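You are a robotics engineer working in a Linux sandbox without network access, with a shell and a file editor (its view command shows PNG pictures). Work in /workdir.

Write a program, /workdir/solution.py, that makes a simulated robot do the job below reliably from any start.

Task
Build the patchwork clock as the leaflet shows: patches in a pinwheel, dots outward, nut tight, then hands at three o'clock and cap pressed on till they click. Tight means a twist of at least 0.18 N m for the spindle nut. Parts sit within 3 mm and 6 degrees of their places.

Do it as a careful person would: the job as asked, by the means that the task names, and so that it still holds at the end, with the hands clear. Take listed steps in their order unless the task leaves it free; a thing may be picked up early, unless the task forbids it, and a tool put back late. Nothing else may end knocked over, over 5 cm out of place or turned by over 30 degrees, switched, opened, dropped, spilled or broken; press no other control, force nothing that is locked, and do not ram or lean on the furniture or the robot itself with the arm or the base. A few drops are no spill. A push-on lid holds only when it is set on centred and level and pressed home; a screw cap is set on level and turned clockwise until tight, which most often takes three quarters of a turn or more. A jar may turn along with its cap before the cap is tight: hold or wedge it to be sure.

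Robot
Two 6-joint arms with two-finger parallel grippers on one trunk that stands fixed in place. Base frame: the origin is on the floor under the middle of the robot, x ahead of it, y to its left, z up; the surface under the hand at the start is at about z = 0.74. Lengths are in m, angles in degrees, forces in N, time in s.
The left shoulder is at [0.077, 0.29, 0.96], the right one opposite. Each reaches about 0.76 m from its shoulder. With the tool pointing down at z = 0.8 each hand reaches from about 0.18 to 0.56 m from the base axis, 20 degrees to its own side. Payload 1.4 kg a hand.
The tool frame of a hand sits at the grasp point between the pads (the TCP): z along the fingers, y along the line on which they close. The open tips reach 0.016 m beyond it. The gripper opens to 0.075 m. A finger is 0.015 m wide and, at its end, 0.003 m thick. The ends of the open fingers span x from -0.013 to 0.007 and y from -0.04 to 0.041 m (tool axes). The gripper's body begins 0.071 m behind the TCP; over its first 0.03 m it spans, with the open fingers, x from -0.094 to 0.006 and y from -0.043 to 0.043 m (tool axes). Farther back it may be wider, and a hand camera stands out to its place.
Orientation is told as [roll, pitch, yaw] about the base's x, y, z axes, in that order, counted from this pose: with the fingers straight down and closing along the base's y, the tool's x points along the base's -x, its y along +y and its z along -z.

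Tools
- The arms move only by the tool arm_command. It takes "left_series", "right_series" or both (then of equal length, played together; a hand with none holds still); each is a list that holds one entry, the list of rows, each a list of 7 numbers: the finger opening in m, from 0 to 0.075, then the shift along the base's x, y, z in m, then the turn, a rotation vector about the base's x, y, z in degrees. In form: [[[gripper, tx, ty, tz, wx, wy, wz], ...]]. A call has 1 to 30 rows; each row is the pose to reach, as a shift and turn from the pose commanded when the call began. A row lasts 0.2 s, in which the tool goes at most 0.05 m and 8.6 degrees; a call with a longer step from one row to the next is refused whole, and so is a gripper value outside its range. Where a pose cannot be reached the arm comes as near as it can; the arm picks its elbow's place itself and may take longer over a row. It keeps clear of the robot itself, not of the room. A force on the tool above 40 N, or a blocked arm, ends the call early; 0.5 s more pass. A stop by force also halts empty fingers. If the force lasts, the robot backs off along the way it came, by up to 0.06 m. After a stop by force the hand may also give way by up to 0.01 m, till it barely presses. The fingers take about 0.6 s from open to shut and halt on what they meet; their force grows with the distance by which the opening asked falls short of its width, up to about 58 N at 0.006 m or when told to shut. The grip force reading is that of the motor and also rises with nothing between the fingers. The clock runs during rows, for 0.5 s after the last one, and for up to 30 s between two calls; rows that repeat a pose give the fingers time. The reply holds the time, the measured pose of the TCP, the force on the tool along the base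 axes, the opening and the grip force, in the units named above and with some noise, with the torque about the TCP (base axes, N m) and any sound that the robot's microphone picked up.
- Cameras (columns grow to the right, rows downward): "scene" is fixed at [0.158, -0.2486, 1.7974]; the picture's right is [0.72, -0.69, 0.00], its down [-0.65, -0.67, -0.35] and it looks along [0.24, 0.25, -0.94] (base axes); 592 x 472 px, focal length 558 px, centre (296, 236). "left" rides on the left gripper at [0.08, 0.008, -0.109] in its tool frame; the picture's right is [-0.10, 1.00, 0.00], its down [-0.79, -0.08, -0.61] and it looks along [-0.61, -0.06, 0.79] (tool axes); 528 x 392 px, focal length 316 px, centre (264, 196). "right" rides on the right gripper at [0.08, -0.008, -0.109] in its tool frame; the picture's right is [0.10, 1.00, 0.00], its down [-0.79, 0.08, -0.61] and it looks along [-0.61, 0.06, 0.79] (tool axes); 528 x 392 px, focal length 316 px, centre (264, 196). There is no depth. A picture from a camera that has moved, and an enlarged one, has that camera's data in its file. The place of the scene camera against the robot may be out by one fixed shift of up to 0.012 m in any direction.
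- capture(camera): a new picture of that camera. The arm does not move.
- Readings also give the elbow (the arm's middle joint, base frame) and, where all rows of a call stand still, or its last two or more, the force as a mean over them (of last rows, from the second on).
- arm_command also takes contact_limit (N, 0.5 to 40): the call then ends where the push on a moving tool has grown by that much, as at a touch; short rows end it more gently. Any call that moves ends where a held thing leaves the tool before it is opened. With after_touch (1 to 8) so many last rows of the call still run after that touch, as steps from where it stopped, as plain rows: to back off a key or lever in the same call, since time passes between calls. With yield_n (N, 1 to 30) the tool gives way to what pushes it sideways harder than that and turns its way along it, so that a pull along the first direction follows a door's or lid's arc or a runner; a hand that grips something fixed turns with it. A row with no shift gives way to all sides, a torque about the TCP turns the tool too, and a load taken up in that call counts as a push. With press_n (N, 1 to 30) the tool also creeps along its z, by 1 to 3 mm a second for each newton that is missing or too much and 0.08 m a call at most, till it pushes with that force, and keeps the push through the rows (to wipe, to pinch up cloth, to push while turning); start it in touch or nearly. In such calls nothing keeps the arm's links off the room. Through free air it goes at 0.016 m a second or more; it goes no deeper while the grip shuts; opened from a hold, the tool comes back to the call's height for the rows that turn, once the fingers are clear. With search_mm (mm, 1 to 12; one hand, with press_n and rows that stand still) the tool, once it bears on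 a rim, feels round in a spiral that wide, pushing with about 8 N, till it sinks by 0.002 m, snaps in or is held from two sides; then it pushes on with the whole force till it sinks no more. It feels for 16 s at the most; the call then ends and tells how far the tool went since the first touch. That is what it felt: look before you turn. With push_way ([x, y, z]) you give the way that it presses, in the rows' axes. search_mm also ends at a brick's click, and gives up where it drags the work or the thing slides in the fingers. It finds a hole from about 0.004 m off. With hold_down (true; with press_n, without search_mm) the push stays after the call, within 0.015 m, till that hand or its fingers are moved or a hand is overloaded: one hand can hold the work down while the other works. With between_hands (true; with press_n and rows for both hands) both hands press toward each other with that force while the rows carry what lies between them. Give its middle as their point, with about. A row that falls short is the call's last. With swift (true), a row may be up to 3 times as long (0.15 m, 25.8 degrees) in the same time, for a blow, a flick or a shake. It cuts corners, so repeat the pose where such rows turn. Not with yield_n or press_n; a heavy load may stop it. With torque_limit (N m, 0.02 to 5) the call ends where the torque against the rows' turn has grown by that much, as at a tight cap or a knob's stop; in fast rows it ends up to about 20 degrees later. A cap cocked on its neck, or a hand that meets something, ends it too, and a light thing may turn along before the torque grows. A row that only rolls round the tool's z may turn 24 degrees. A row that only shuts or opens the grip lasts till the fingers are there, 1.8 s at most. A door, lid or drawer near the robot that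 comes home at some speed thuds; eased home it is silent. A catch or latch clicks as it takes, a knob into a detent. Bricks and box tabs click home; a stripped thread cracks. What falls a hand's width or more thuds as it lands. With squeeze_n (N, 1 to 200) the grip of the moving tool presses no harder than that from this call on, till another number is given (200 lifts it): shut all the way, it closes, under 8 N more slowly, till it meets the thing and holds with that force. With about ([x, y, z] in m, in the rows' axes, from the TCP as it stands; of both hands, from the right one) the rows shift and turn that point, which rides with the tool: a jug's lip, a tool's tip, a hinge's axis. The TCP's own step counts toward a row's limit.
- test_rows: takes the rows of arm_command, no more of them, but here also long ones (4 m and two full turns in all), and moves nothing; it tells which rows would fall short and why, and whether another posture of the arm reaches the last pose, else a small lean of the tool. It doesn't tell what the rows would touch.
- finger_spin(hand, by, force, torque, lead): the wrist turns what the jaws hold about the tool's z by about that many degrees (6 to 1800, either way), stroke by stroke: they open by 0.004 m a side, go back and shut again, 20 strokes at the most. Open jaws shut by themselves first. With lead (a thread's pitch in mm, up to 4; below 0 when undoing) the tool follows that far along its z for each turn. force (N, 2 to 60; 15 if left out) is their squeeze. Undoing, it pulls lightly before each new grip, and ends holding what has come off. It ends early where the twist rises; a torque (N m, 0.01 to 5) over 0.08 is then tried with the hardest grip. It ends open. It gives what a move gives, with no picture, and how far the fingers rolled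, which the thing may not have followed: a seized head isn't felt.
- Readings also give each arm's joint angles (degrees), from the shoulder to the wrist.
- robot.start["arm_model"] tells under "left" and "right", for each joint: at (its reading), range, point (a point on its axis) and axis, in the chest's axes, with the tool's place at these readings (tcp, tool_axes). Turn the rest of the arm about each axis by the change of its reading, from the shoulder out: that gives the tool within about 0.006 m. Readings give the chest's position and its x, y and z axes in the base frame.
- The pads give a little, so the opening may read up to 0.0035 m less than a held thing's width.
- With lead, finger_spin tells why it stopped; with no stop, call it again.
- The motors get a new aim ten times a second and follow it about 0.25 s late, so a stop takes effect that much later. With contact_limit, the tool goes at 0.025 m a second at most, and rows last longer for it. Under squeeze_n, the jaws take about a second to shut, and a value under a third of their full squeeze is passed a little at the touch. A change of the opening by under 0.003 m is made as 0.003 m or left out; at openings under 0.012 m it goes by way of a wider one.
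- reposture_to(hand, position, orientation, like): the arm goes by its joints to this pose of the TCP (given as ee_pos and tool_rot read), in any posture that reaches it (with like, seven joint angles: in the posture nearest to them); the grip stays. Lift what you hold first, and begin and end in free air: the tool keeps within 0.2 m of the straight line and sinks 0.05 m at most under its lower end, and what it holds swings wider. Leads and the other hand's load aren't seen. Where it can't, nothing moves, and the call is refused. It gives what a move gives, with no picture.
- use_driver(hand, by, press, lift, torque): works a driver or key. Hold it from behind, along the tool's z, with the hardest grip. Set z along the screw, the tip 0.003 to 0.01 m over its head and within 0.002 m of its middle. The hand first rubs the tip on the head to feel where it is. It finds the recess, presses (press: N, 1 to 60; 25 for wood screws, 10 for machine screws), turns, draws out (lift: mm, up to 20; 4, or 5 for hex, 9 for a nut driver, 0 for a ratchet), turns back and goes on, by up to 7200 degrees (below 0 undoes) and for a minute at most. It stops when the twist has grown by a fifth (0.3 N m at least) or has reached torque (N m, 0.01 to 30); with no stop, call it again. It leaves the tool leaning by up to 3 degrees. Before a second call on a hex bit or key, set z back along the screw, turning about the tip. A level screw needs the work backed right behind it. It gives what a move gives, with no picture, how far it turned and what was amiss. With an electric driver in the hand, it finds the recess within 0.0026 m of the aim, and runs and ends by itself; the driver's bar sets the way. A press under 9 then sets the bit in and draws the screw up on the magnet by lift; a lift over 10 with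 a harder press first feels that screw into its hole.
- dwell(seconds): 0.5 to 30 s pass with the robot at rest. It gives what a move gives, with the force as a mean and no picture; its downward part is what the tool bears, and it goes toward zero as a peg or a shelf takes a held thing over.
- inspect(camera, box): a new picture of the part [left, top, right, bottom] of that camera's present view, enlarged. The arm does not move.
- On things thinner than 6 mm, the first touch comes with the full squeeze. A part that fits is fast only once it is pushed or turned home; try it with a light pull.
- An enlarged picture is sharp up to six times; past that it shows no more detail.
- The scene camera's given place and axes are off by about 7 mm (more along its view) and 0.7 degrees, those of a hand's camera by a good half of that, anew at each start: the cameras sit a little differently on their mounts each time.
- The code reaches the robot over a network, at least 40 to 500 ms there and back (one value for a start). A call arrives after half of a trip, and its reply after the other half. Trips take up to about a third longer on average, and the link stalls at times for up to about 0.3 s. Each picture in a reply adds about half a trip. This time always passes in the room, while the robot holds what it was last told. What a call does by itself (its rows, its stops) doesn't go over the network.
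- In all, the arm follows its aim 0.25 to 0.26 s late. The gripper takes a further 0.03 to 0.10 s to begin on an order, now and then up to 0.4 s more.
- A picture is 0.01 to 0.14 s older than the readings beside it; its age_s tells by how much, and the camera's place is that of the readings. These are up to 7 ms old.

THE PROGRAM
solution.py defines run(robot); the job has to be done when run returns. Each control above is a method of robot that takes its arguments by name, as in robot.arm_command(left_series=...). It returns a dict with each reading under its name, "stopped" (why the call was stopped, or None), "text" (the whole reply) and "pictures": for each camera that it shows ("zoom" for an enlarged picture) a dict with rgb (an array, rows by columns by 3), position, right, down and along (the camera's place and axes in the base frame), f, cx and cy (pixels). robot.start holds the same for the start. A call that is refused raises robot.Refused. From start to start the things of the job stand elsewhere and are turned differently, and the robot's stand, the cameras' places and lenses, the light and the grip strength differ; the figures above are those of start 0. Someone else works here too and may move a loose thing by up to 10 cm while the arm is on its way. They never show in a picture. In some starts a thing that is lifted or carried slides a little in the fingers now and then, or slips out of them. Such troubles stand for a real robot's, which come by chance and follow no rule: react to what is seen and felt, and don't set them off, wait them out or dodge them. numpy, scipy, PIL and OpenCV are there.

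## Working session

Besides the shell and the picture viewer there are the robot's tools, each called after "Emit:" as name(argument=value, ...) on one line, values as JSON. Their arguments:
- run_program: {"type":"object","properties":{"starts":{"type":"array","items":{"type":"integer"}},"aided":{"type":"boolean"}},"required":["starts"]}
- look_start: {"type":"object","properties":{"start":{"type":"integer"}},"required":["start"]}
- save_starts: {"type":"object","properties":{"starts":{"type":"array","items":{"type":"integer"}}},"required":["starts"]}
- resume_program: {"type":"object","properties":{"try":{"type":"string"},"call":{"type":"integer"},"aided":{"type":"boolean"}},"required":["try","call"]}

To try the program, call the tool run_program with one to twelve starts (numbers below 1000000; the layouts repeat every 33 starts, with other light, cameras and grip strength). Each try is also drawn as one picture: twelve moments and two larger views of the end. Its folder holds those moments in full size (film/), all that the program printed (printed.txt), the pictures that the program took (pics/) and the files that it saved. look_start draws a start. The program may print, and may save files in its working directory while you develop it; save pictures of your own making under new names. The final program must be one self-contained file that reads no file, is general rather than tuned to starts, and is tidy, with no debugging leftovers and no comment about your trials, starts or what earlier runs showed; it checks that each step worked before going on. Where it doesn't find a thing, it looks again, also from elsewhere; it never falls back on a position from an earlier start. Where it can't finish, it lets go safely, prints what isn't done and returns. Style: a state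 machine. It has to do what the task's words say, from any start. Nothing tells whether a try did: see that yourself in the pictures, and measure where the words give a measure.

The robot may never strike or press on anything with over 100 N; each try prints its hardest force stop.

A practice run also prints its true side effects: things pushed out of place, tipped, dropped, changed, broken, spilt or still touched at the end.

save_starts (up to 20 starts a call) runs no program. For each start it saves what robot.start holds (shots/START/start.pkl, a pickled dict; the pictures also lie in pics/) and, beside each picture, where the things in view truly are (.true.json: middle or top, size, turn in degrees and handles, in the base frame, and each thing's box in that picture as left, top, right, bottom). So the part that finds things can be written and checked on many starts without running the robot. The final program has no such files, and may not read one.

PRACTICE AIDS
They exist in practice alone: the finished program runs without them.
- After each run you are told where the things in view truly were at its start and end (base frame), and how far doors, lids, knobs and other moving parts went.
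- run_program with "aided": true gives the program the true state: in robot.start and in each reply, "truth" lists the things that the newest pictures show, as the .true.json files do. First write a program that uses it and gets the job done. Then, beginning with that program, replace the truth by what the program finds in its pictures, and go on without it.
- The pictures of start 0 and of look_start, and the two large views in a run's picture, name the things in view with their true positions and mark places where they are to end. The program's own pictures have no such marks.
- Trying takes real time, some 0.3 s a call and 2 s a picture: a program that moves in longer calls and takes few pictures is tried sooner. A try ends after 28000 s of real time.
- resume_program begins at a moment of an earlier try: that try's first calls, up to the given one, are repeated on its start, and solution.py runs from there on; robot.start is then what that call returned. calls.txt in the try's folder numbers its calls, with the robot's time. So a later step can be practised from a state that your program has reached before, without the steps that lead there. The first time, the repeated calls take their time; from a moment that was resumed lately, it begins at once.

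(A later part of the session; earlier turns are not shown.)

Emit:
run_program(starts=[200,201,202,203,204,205,206,207,208,209])

```text
start 200: the program ran to its end; ended at 1454 s after 1161 calls; force stops 0; side effects: none; picture: runs/055_start200/film.png
truly, at the start (base frame, m): clock board middle [0.457, 0.05, 0.782], turned -90.0 degrees; clock patch middle [0.378, 0.178, 0.758], turned 12.0 degrees; clock patch middle [0.386, 0.313, 0.758], turned -45.0 degrees; clock patch middle [0.556, 0.25, 0.758], turned -147.0 degrees; clock patch middle [0.496, 0.343, 0.758], turned -60.0 degrees; hour strip middle [0.534, -0.095, 0.753], turned 0.0 degrees; hour strip middle [0.55, -0.152, 0.753], turned -90.0 degrees; hour strip middle [0.55, -0.208, 0.753], turned -90.0 degrees; hour strip middle [0.584, -0.28, 0.753], turned 19.0 degrees; centre square middle [0.478, -0.106, 0.755], turned 73.0 degrees; spindle nut middle [0.46, -0.18, 0.75], turned 180.0 degrees; hour hand middle [0.419, -0.124, 0.75], turned -87.0 degrees; minute hand middle [0.231, -0.169, 0.744], turned -3.0 degrees; spindle cap middle [0.435, -0.266, 0.752], turned -72.0 degrees; patch board middle [0.465, 0.265, 0.743], turned -90.0 degrees
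truly, at the end (base frame, m): clock board middle [0.456, 0.05, 0.782], turned -87.0 degrees; clock patch middle [0.482, 0.092, 0.776], turned -87.0 degrees; clock patch middle [0.487, 0.011, 0.776], turned -177.0 degrees; clock patch middle [0.405, 0.007, 0.776], turned 93.0 degrees; clock patch middle [0.401, 0.089, 0.776], turned 3.0 degrees; hour strip middle [0.442, 0.09, 0.771], turned 3.0 degrees; hour strip middle [0.484, 0.051, 0.771], turned -87.0 degrees; hour strip middle [0.404, 0.048, 0.771], turned 93.0 degrees; hour strip middle [0.446, 0.009, 0.771], turned -177.0 degrees; centre square middle [0.444, 0.049, 0.779], turned 92.0 degrees; spindle nut middle [0.444, 0.05, 0.792], turned -158.0 degrees; hour hand middle [0.445, 0.031, 0.803], turned -87.0 degrees; minute hand middle [0.474, 0.051, 0.813], turned -87.0 degrees; spindle cap middle [0.444, 0.05, 0.825], turned -95.0 degrees; patch board middle [0.465, 0.265, 0.743], turned -90.0 degrees; clock parts board middle [0.48, -0.18, 0.746], turned -90.0 degrees
The clock is built.

start 201: the program ran to its end; ended at 2137 s after 1551 calls; force stops 0; side effects: none; picture: runs/055_start201/film.png
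truly, at the start (base frame, m): clock board middle [0.504, 0.044, 0.782], turned -99.0 degrees; clock patch middle [0.415, 0.215, 0.758], turned 0.0 degrees; clock patch middle [0.415, 0.315, 0.758], turned -90.0 degrees; clock patch middle [0.561, 0.211, 0.758], turned -113.0 degrees; clock patch middle [0.496, 0.34, 0.758], turned -106.0 degrees; hour strip middle [0.566, -0.09, 0.753], turned 48.0 degrees; hour strip middle [0.55, -0.152, 0.753], turned -90.0 degrees; hour strip middle [0.55, -0.208, 0.753], turned -90.0 degrees; hour strip middle [0.576, -0.257, 0.753], turned -97.0 degrees; centre square middle [0.475, -0.134, 0.755], turned -40.0 degrees; spindle nut middle [0.46, -0.18, 0.75], turned 180.0 degrees; hour hand middle [0.416, -0.108, 0.754], turned 45.0 degrees; minute hand middle [0.355, -0.235, 0.745], turned 93.0 degrees; spindle cap middle [0.46, -0.25, 0.752], turned 180.0 degrees; patch board middle [0.465, 0.265, 0.743], turned -90.0 degrees; clock parts board middle [0.48, -0.18, 0.746], turned -90.0 degrees
truly, at the end (base frame, m): clock board middle [0.503, 0.043, 0.782], turned -103.0 degrees; clock patch middle [0.539, 0.076, 0.776], turned -103.0 degrees; clock patch middle [0.522, -0.003, 0.776], turned 167.0 degrees; clock patch middle [0.442, 0.015, 0.776], turned 77.0 degrees; clock patch middle [0.46, 0.094, 0.776], turned -13.0 degrees; hour strip middle [0.451, 0.054, 0.771], turned 77.0 degrees; hour strip middle [0.5, 0.085, 0.771], turned -12.0 degrees; hour strip middle [0.482, 0.006, 0.771], turned 167.0 degrees; hour strip middle [0.53, 0.037, 0.771], turned -103.0 degrees; centre square middle [0.491, 0.046, 0.779], turned -14.0 degrees; spindle nut middle [0.491, 0.045, 0.792], turned -116.0 degrees; hour hand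 middle [0.487, 0.027, 0.803], turned -103.0 degrees; minute hand middle [0.52, 0.039, 0.813], turned -103.0 degrees; spindle cap middle [0.491, 0.045, 0.825], turned -88.0 degrees; patch board middle [0.465, 0.265, 0.743], turned -90.0 degrees; clock parts board middle [0.48, -0.18, 0.746], turned -90.0 degrees
The clock is built.

start 202: the program ran to its end; ended at 1825 s after 1480 calls; force stops 0; side effects: none; picture: runs/055_start202/film.png
truly, at the start (base frame, m): clock board middle [0.506, 0.156, 0.782], turned -90.0 degrees; clock patch middle [0.422, 0.314, 0.758], turned -28.0 degrees; clock patch middle [0.423, 0.448, 0.758], turned -69.0 degrees; clock patch middle [0.605, 0.317, 0.758], turned 49.0 degrees; clock patch middle [0.625, 0.43, 0.756], turned 113.0 degrees; hour strip middle [0.497, -0.083, 0.753], turned -109.0 degrees; hour strip middle [0.592, -0.057, 0.753], turned -93.0 degrees; hour strip middle [0.589, -0.113, 0.753], turned -93.0 degrees; hour strip middle [0.608, -0.177, 0.753], turned 149.0 degrees; centre square middle [0.483, 0.006, 0.755], turned -124.0 degrees; spindle nut middle [0.534, -0.131, 0.75], turned -6.0 degrees; hour hand middle [0.432, 0.008, 0.757], turned 92.0 degrees; minute hand middle [0.431, -0.144, 0.758], turned 94.0 degrees; spindle cap middle [0.497, -0.15, 0.752], turned 177.0 degrees; patch board middle [0.515, 0.365, 0.743], turned -90.0 degrees; clock parts board middle [0.521, -0.081, 0.746], turned -93.0 degrees
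truly, at the end (base frame, m): clock board middle [0.505, 0.157, 0.782], turned -90.0 degrees; clock patch middle [0.534, 0.197, 0.776], turned -90.0 degrees; clock patch middle [0.533, 0.116, 0.776], turned 180.0 degrees; clock patch middle [0.452, 0.117, 0.776], turned 90.0 degrees; clock patch middle [0.453, 0.198, 0.776], turned 0.0 degrees; hour strip middle [0.493, 0.198, 0.771], turned 0.0 degrees; hour strip middle [0.453, 0.157, 0.771], turned 90.0 degrees; hour strip middle [0.533, 0.157, 0.771], turned -90.0 degrees; hour strip middle [0.493, 0.117, 0.771], turned 180.0 degrees; centre square middle [0.493, 0.157, 0.779], turned 180.0 degrees; spindle nut middle [0.493, 0.157, 0.792], turned 50.0 degrees; hour hand middle [0.493, 0.139, 0.803], turned -90.0 degrees; minute hand middle [0.523, 0.157, 0.813], turned -90.0 degrees; spindle cap middle [0.493, 0.157, 0.825], turned 162.0 degrees; patch board middle [0.515, 0.365, 0.743], turned -90.0 degrees
The clock is built.

start 203: the program ran to its end; ended at 1941 s after 1347 calls; force stops 0; side effects: none; picture: runs/055_start203/film.png
truly, at the start (base frame, m): clock board middle [0.497, 0.107, 0.782], turned -92.0 degrees; clock patch middle [0.473, 0.285, 0.758], turned -32.0 degrees; clock patch middle [0.485, 0.433, 0.752], turned -106.0 degrees; clock patch middle [0.643, 0.269, 0.752], turned 165.0 degrees; clock patch middle [0.562, 0.3, 0.758], turned -173.0 degrees; hour strip middle [0.6, -0.046, 0.753], turned -90.0 degrees; hour strip middle [0.497, -0.068, 0.753], turned 131.0 degrees; hour strip middle [0.635, -0.175, 0.753], turned 156.0 degrees; hour strip middle [0.58, -0.237, 0.753], turned -83.0 degrees; centre square middle [0.478, -0.174, 0.755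], turned -88.0 degrees; spindle nut middle [0.544, -0.125, 0.75], turned 27.0 degrees; hour hand middle [0.408, -0.089, 0.748], turned -87.0 degrees; minute hand middle [0.398, -0.174, 0.748], turned -154.0 degrees; spindle cap middle [0.51, -0.2, 0.752], turned 180.0 degrees; patch board middle [0.515, 0.315, 0.743], turned -90.0 degrees
truly, at the end (base frame, m): clock board middle [0.496, 0.109, 0.782], turned -92.0 degrees; clock patch middle [0.526, 0.148, 0.776], turned -92.0 degrees; clock patch middle [0.523, 0.067, 0.776], turned 177.0 degrees; clock patch middle [0.442, 0.07, 0.776], turned 88.0 degrees; clock patch middle [0.445, 0.151, 0.776], turned -2.0 degrees; hour strip middle [0.443, 0.11, 0.771], turned 88.0 degrees; hour strip middle [0.482, 0.068, 0.771], turned 178.0 degrees; hour strip middle [0.524, 0.108, 0.771], turned -92.0 degrees; hour strip middle [0.485, 0.15, 0.771], turned -2.0 degrees; centre square middle [0.484, 0.109, 0.779], turned -93.0 degrees; spindle nut middle [0.484, 0.109, 0.792], turned 81.0 degrees; hour hand middle [0.483, 0.091, 0.803], turned -92.0 degrees; minute hand middle [0.514, 0.108, 0.813], turned -92.0 degrees; spindle cap middle [0.484, 0.109, 0.825], turned 165.0 degrees; patch board middle [0.515, 0.315, 0.743], turned -90.0 degrees; clock parts board middle [0.53, -0.13, 0.746], turned -90.0 degrees
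The clock is built.

start 204: the program ran to its end; ended at 1660 s after 1377 calls; force stops 0; side effects: none; picture: runs/055_start204/film.png
truly, at the start (base frame, m): clock board middle [0.51, 0.055, 0.782], turned -93.0 degrees; clock patch middle [0.425, 0.229, 0.758], turned 139.0 degrees; clock patch middle [0.411, 0.336, 0.756], turned -81.0 degrees; clock patch middle [0.601, 0.195, 0.758], turned 152.0 degrees; clock patch middle [0.558, 0.279, 0.758], turned -13.0 degrees; hour strip middle [0.624, -0.098, 0.753], turned -105.0 degrees; hour strip middle [0.568, -0.099, 0.753], turned 177.0 degrees; hour strip middle [0.618, -0.171, 0.753], turned 18.0 degrees; hour strip middle [0.546, -0.268, 0.753], turned 134.0 degrees; centre square middle [0.562, -0.205, 0.755], turned -78.0 degrees; spindle nut middle [0.498, -0.155, 0.75], turned 82.0 degrees; hour hand middle [0.435, -0.114, 0.757], turned -90.0 degrees; minute hand middle [0.364, -0.244, 0.744], turned -168.0 degrees; spindle cap middle [0.491, -0.282, 0.752], turned -78.0 degrees; patch board middle [0.519, 0.268, 0.743], turned -89.0 degrees; clock parts board middle [0.53, -0.18, 0.746], turned -90.0 degrees
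truly, at the end (base frame, m): clock board middle [0.509, 0.055, 0.782], turned -93.0 degrees; clock patch middle [0.54, 0.094, 0.776], turned -93.0 degrees; clock patch middle [0.536, 0.013, 0.776], turned 177.0 degrees; clock patch middle [0.455, 0.017, 0.776], turned 87.0 degrees; clock patch middle [0.459, 0.098, 0.776], turned -3.0 degrees; hour strip middle [0.457, 0.058, 0.771], turned 87.0 degrees; hour strip middle [0.5, 0.096, 0.771], turned -3.0 degrees; hour strip middle [0.538, 0.054, 0.771], turned -93.0 degrees; hour strip middle [0.495, 0.015, 0.771], turned 177.0 degrees; centre square middle [0.497, 0.056, 0.779], turned -6.0 degrees; spindle nut middle [0.497, 0.056, 0.792], turned 107.0 degrees; hour hand middle [0.496, 0.037, 0.803], turned -93.0 degrees; minute hand middle [0.527, 0.054, 0.813], turned -93.0 degrees; spindle cap middle [0.497, 0.056, 0.825], turned 16.0 degrees; patch board middle [0.519, 0.268, 0.743], turned -89.0 degrees; clock parts board middle [0.53, -0.18, 0.746], turned -90.0 degrees
The clock is built.

start 205: the program ran to its end; ended at 1631 s after 1282 calls; force stops 0; side effects: none; picture: runs/055_start205/film.png
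truly, at the start (base frame, m): clock board middle [0.49, 0.052, 0.782], turned -82.0 degrees; clock patch middle [0.456, 0.204, 0.758], turned -132.0 degrees; clock patch middle [0.43, 0.304, 0.758], turned -27.0 degrees; clock patch middle [0.645, 0.223, 0.752], turned -48.0 degrees; clock patch middle [0.633, 0.309, 0.752], turned 86.0 degrees; hour strip middle [0.629, -0.086, 0.753], turned -59.0 degrees; hour strip middle [0.6, -0.152, 0.753], turned -90.0 degrees; hour strip middle [0.6, -0.208, 0.753], turned -90.0 degrees; hour strip middle [0.584, -0.29, 0.753], turned 20.0 degrees; centre square middle [0.49, -0.283, 0.755], turned -165.0 degrees; spindle nut middle [0.49, -0.199, 0.75], turned -17.0 degrees; hour hand middle [0.449, -0.158, 0.757], turned -176.0 degrees; minute hand middle [0.44, -0.207, 0.759], turned 68.0 degrees; spindle cap middle [0.53, -0.244, 0.752], turned 18.0 degrees; patch board middle [0.515, 0.265, 0.743], turned -90.0 degrees
truly, at the end (base frame, m): clock board middle [0.488, 0.051, 0.782], turned -82.0 degrees; clock patch middle [0.51, 0.096, 0.776], turned -82.0 degrees; clock patch middle [0.522, 0.015, 0.776], turned -172.0 degrees; clock patch middle [0.441, 0.004, 0.776], turned 98.0 degrees; clock patch middle [0.43, 0.084, 0.776], turned 8.0 degrees; hour strip middle [0.436, 0.044, 0.771], turned 98.0 degrees; hour strip middle [0.47, 0.09, 0.771], turned 8.0 degrees; hour strip middle [0.516, 0.055, 0.771], turned -82.0 degrees; hour strip middle [0.481, 0.009, 0.771], turned -172.0 degrees; centre square middle [0.476, 0.049, 0.779], turned -172.0 degrees; spindle nut middle [0.476, 0.05, 0.792], turned -13.0 degrees; hour hand middle [0.478, 0.031, 0.803], turned -82.0 degrees; minute hand middle [0.505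, 0.054, 0.813], turned -82.0 degrees; spindle cap middle [0.476, 0.05, 0.825], turned 55.0 degrees; patch board middle [0.514, 0.265, 0.743], turned -90.0 degrees; clock parts board middle [0.53, -0.18, 0.746], turned -90.0 degrees
The clock is built.

start 206: the program ran to its end; ended at 2193 s after 1656 calls; force stops 1, the hardest at 40 N; side effects: none; picture: runs/055_start206/film.png
truly, at the start (base frame, m): clock board middle [0.45, 0.157, 0.782], turned -93.0 degrees; clock patch middle [0.369, 0.337, 0.758], turned 115.0 degrees; clock patch middle [0.352, 0.47, 0.755], turned -80.0 degrees; clock patch middle [0.584, 0.356, 0.752], turned -6.0 degrees; clock patch middle [0.548, 0.453, 0.758], turned 80.0 degrees; hour strip middle [0.355, 0.04, 0.748], turned 124.0 degrees; hour strip middle [0.55, -0.052, 0.753], turned -90.0 degrees; hour strip middle [0.578, 0.023, 0.753], turned -19.0 degrees; hour strip middle [0.536, -0.185, 0.753], turned 145.0 degrees; centre square middle [0.495, 0.025, 0.755], turned 88.0 degrees; spindle nut middle [0.439, -0.071, 0.75], turned 147.0 degrees; hour hand middle [0.361, -0.022, 0.753], turned 163.0 degrees; minute hand middle [0.399, -0.121, 0.757], turned -98.0 degrees; spindle cap middle [0.46, -0.15, 0.752], turned 180.0 degrees; patch board middle [0.465, 0.365, 0.743], turned -90.0 degrees; clock parts board middle [0.48, -0.08, 0.746], turned -90.0 degrees
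truly, at the end (base frame, m): clock board middle [0.448, 0.157, 0.782], turned -93.0 degrees; clock patch middle [0.479, 0.195, 0.776], turned -93.0 degrees; clock patch middle [0.474, 0.115, 0.776], turned 177.0 degrees; clock patch middle [0.393, 0.12, 0.776], turned 87.0 degrees; clock patch middle [0.398, 0.201, 0.776], turned -3.0 degrees; hour strip middle [0.439, 0.198, 0.771], turned -3.0 degrees; hour strip middle [0.396, 0.16, 0.771], turned 87.0 degrees; hour strip middle [0.434, 0.117, 0.771], turned 177.0 degrees; hour strip middle [0.477, 0.155, 0.771], turned -93.0 degrees; centre square middle [0.436, 0.158, 0.779], turned 86.0 degrees; spindle nut middle [0.436, 0.158, 0.792], turned 170.0 degrees; hour hand middle [0.435, 0.139, 0.803], turned -94.0 degrees; minute hand middle [0.466, 0.156, 0.813], turned -93.0 degrees; spindle cap middle [0.436, 0.158, 0.825], turned 162.0 degrees; patch board middle [0.464, 0.365, 0.743], turned -90.0 degrees
While in state 'pick': the left arm does not get to where it should
While in state 'pick': the left arm does not get to where it should
While in state 'pick': the left arm was stopped: stopped in row 8 (left hand): the force on the tool passed its limit at 40 N (the readings are from after the stop); the commanded pose is now the measured one
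While in state 'pick': the left arm does not get to where it should
While in state 'pick': the left arm does not get to where it should
While in state 'pick': the left arm does not get to where it should
The clock is built.

start 207: the program ran to its end; ended at 1713 s after 1245 calls; force stops 0; side effects: none; picture: runs/055_start207/film.png
truly, at the start (base frame, m): clock board middle [0.479, 0.061, 0.782], turned -87.0 degrees; clock patch middle [0.415, 0.215, 0.758], turned 0.0 degrees; clock patch middle [0.404, 0.394, 0.752], turned -71.0 degrees; clock patch middle [0.571, 0.204, 0.757], turned -58.0 degrees; clock patch middle [0.546, 0.36, 0.758], turned -29.0 degrees; hour strip middle [0.55, -0.096, 0.753], turned -90.0 degrees; hour strip middle [0.55, -0.152, 0.753], turned -90.0 degrees; hour strip middle [0.421, -0.244, 0.753], turned -10.0 degrees; hour strip middle [0.585, -0.275, 0.753], turned 179.0 degrees; centre square middle [0.46, -0.11, 0.755], turned -90.0 degrees; spindle nut middle [0.462, -0.154, 0.75], turned 83.0 degrees; hour hand middle [0.415, -0.07, 0.752], turned -93.0 degrees; minute hand middle [0.276, -0.186, 0.744], turned 58.0 degrees; spindle cap middle [0.487, -0.23, 0.752], turned -133.0 degrees; clock parts board middle [0.48, -0.18, 0.746], turned -90.0 degrees; patch board middle [0.465, 0.265, 0.743], turned -90.0 degrees
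truly, at the end (base frame, m): clock board middle [0.407, 0.047, 0.782], turned -89.0 degrees; clock patch middle [0.435, 0.088, 0.776], turned -89.0 degrees; clock patch middle [0.436, 0.007, 0.776], turned -179.0 degrees; clock patch middle [0.355, 0.005, 0.776], turned 92.0 degrees; clock patch middle [0.353, 0.086, 0.776], turned 2.0 degrees; hour strip middle [0.435, 0.047, 0.771], turned -89.0 degrees; hour strip middle [0.394, 0.087, 0.771], turned 1.0 degrees; hour strip middle [0.354, 0.045, 0.771], turned 91.0 degrees; hour strip middle [0.396, 0.006, 0.771], turned -178.0 degrees; centre square middle [0.395, 0.046, 0.779], turned -179.0 degrees; spindle nut middle [0.395, 0.046, 0.792], turned -178.0 degrees; hour hand middle [0.396, 0.028, 0.803], turned -88.0 degrees; minute hand middle [0.425, 0.047, 0.813], turned -89.0 degrees; spindle cap middle [0.395, 0.046, 0.825], turned -11.0 degrees; patch board middle [0.465, 0.265, 0.743], turned -90.0 degrees; clock parts board middle [0.48, -0.18, 0.746], turned -90.0 degrees
While in state 'calibrate': the views of the clock do not agree
The clock is built.

start 208: the program ran to its end; ended at 1639 s after 1316 calls; force stops 0; side effects: none; picture: runs/055_start208/film.png
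truly, at the start (base frame, m): clock board middle [0.455, -0.002, 0.782], turned -85.0 degrees; clock patch middle [0.387, 0.178, 0.758], turned -153.0 degrees; clock patch middle [0.402, 0.328, 0.756], turned 136.0 degrees; clock patch middle [0.54, 0.166, 0.758], turned 83.0 degrees; clock patch middle [0.509, 0.308, 0.758], turned 104.0 degrees; hour strip middle [0.55, -0.146, 0.753], turned -90.0 degrees; hour strip middle [0.55, -0.202, 0.753], turned -90.0 degrees; hour strip middle [0.475, -0.126, 0.753], turned 109.0 degrees; hour strip middle [0.507, -0.252, 0.753], turned -57.0 degrees; centre square middle [0.481, -0.185, 0.755], turned -87.0 degrees; spindle nut middle [0.449, -0.239, 0.75], turned -83.0 degrees; hour hand middle [0.384, -0.151, 0.757], turned 42.0 degrees; minute hand middle [0.299, -0.269, 0.744], turned 79.0 degrees; spindle cap middle [0.451, -0.279, 0.752], turned -9.0 degrees; clock parts board middle [0.48, -0.23, 0.746], turned -90.0 degrees; patch board middle [0.454, 0.221, 0.743], turned -83.0 degrees
truly, at the end (base frame, m): clock board middle [0.454, -0.002, 0.782], turned -86.0 degrees; clock patch middle [0.48, 0.041, 0.776], turned -86.0 degrees; clock patch middle [0.486, -0.04, 0.776], turned -175.0 degrees; clock patch middle [0.405, -0.046, 0.776], turned 94.0 degrees; clock patch middle [0.399, 0.035, 0.776], turned 4.0 degrees; hour strip middle [0.439, 0.038, 0.771], turned 5.0 degrees; hour strip middle [0.483, 0.001, 0.771], turned -86.0 degrees; hour strip middle [0.402, -0.005, 0.771], turned 94.0 degrees; hour strip middle [0.445, -0.043, 0.771], turned -176.0 degrees; centre square middle [0.442, -0.003, 0.779], turned -86.0 degrees; spindle nut middle [0.442, -0.003, 0.792], turned 8.0 degrees; hour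 hand middle [0.444, -0.021, 0.803], turned -85.0 degrees; minute hand middle [0.472, 0.0, 0.813], turned -86.0 degrees; spindle cap middle [0.442, -0.003, 0.825], turned 111.0 degrees; patch board middle [0.454, 0.221, 0.743], turned -83.0 degrees; clock parts board middle [0.48, -0.23, 0.746], turned -90.0 degrees
The clock is built.

start 209: the program ran to its end; ended at 1617 s after 1468 calls; force stops 0; side effects: none; picture: runs/055_start209/film.png
truly, at the start (base frame, m): clock board middle [0.46, 0.047, 0.782], turned -87.0 degrees; clock patch middle [0.378, 0.197, 0.758], turned 148.0 degrees; clock patch middle [0.369, 0.346, 0.758], turned -76.0 degrees; clock patch middle [0.522, 0.19, 0.758], turned 20.0 degrees; clock patch middle [0.539, 0.28, 0.758], turned 76.0 degrees; hour strip middle [0.432, -0.248, 0.753], turned -161.0 degrees; hour strip middle [0.587, -0.107, 0.753], turned -153.0 degrees; hour strip middle [0.492, -0.114, 0.753], turned 14.0 degrees; hour strip middle [0.55, -0.264, 0.753], turned -90.0 degrees; centre square middle [0.429, -0.114, 0.755], turned 175.0 degrees; spindle nut middle [0.46, -0.18, 0.75], turned 180.0 degrees; hour hand middle [0.385, -0.114, 0.757], turned -90.0 degrees; minute hand middle [0.243, -0.215, 0.744], turned -132.0 degrees; spindle cap middle [0.478, -0.239, 0.752], turned 16.0 degrees; patch board middle [0.444, 0.264, 0.743], turned -99.0 degrees; clock parts board middle [0.48, -0.18, 0.746], turned -90.0 degrees
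truly, at the end (base frame, m): clock board middle [0.46, 0.046, 0.782], turned -88.0 degrees; clock patch middle [0.487, 0.088, 0.776], turned -88.0 degrees; clock patch middle [0.49, 0.007, 0.776], turned -178.0 degrees; clock patch middle [0.409, 0.004, 0.776], turned 92.0 degrees; clock patch middle [0.406, 0.085, 0.776], turned 2.0 degrees; hour strip middle [0.446, 0.086, 0.771], turned 2.0 degrees; hour strip middle [0.407, 0.044, 0.771], turned 92.0 degrees; hour strip middle [0.449, 0.005, 0.771], turned -178.0 degrees; hour strip middle [0.488, 0.047, 0.771], turned -88.0 degrees; centre square middle [0.447, 0.045, 0.779], turned -178.0 degrees; spindle nut middle [0.448, 0.046, 0.792], turned -174.0 degrees; hour hand middle [0.448, 0.027, 0.803], turned -88.0 degrees; minute hand middle [0.478, 0.047, 0.813], turned -88.0 degrees; spindle cap middle [0.448, 0.046, 0.825], turned 54.0 degrees; patch board middle [0.444, 0.264, 0.743], turned -99.0 degrees; clock parts board middle [0.48, -0.18, 0.746], turned -90.0 degrees
The clock is built.
```

View /workdir/runs/055_start207/film.png

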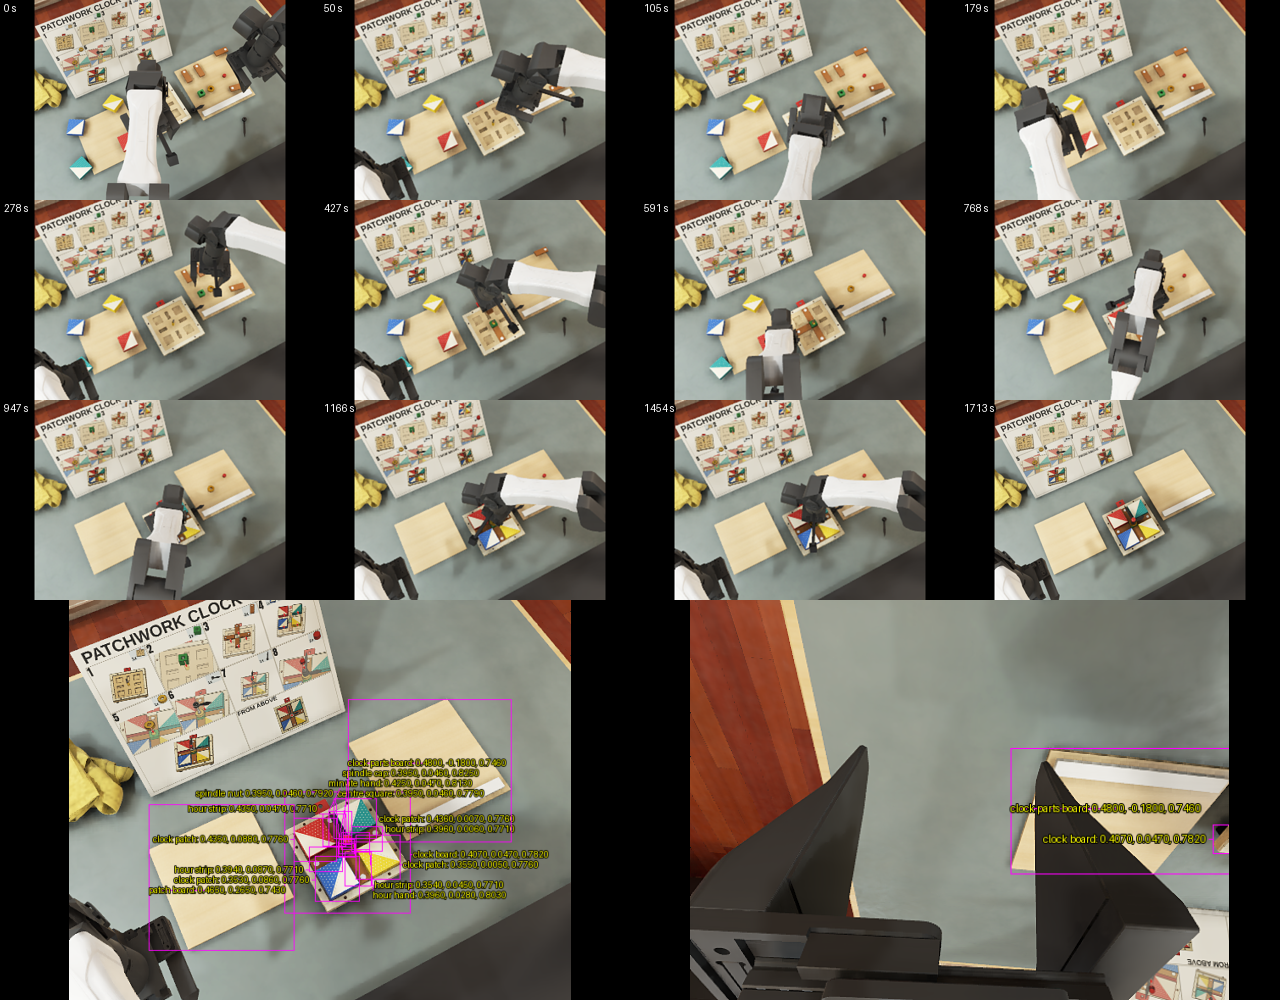

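```bash
cd /workdir && ls runs/055_start206 runs/055_start206/pics | head -20; ls runs/055_start206/pics | wc -l; grep -n -i "stop" runs/055_start206/calls.txt | head; sed -n '1,5p' runs/055_start206/calls.txt | cut -c1-300; df -h /workdir | tail -1; cat dev/stub_full.py
```

```text
runs/055_start206:
calls.txt
film
film.png
pics
printed.txt
solution.py

runs/055_start206/pics:
000_left.json
000_left.png
000_right.json
000_right.png
000_scene.json
000_scene.png
009_left.json
009_left.png
012_left.json
012_left.png
016_left.json
1502
1 0.9 s reposture_to
2 4.2 s arm_command
3 5.0 s reposture_to
4 6.7 s arm_command
5 10.6 s arm_command
/dev/vda        252G   16G   66G  19% /
import sys; sys.path.insert(0,'/workdir/dev')
from devsol import *
import time
T0=time.time()
def hook(job,state):
    if job.troubles>=14 or time.time()-T0>7000: raise StopIteration
def run(robot):
    main(robot,hook=hook)
```

```bash
cd /workdir && cp dev/stub_full.py solution.py && rm -rf runs/04[1-9]_*/pics runs/03*/pics
```

```text
(no output)
```

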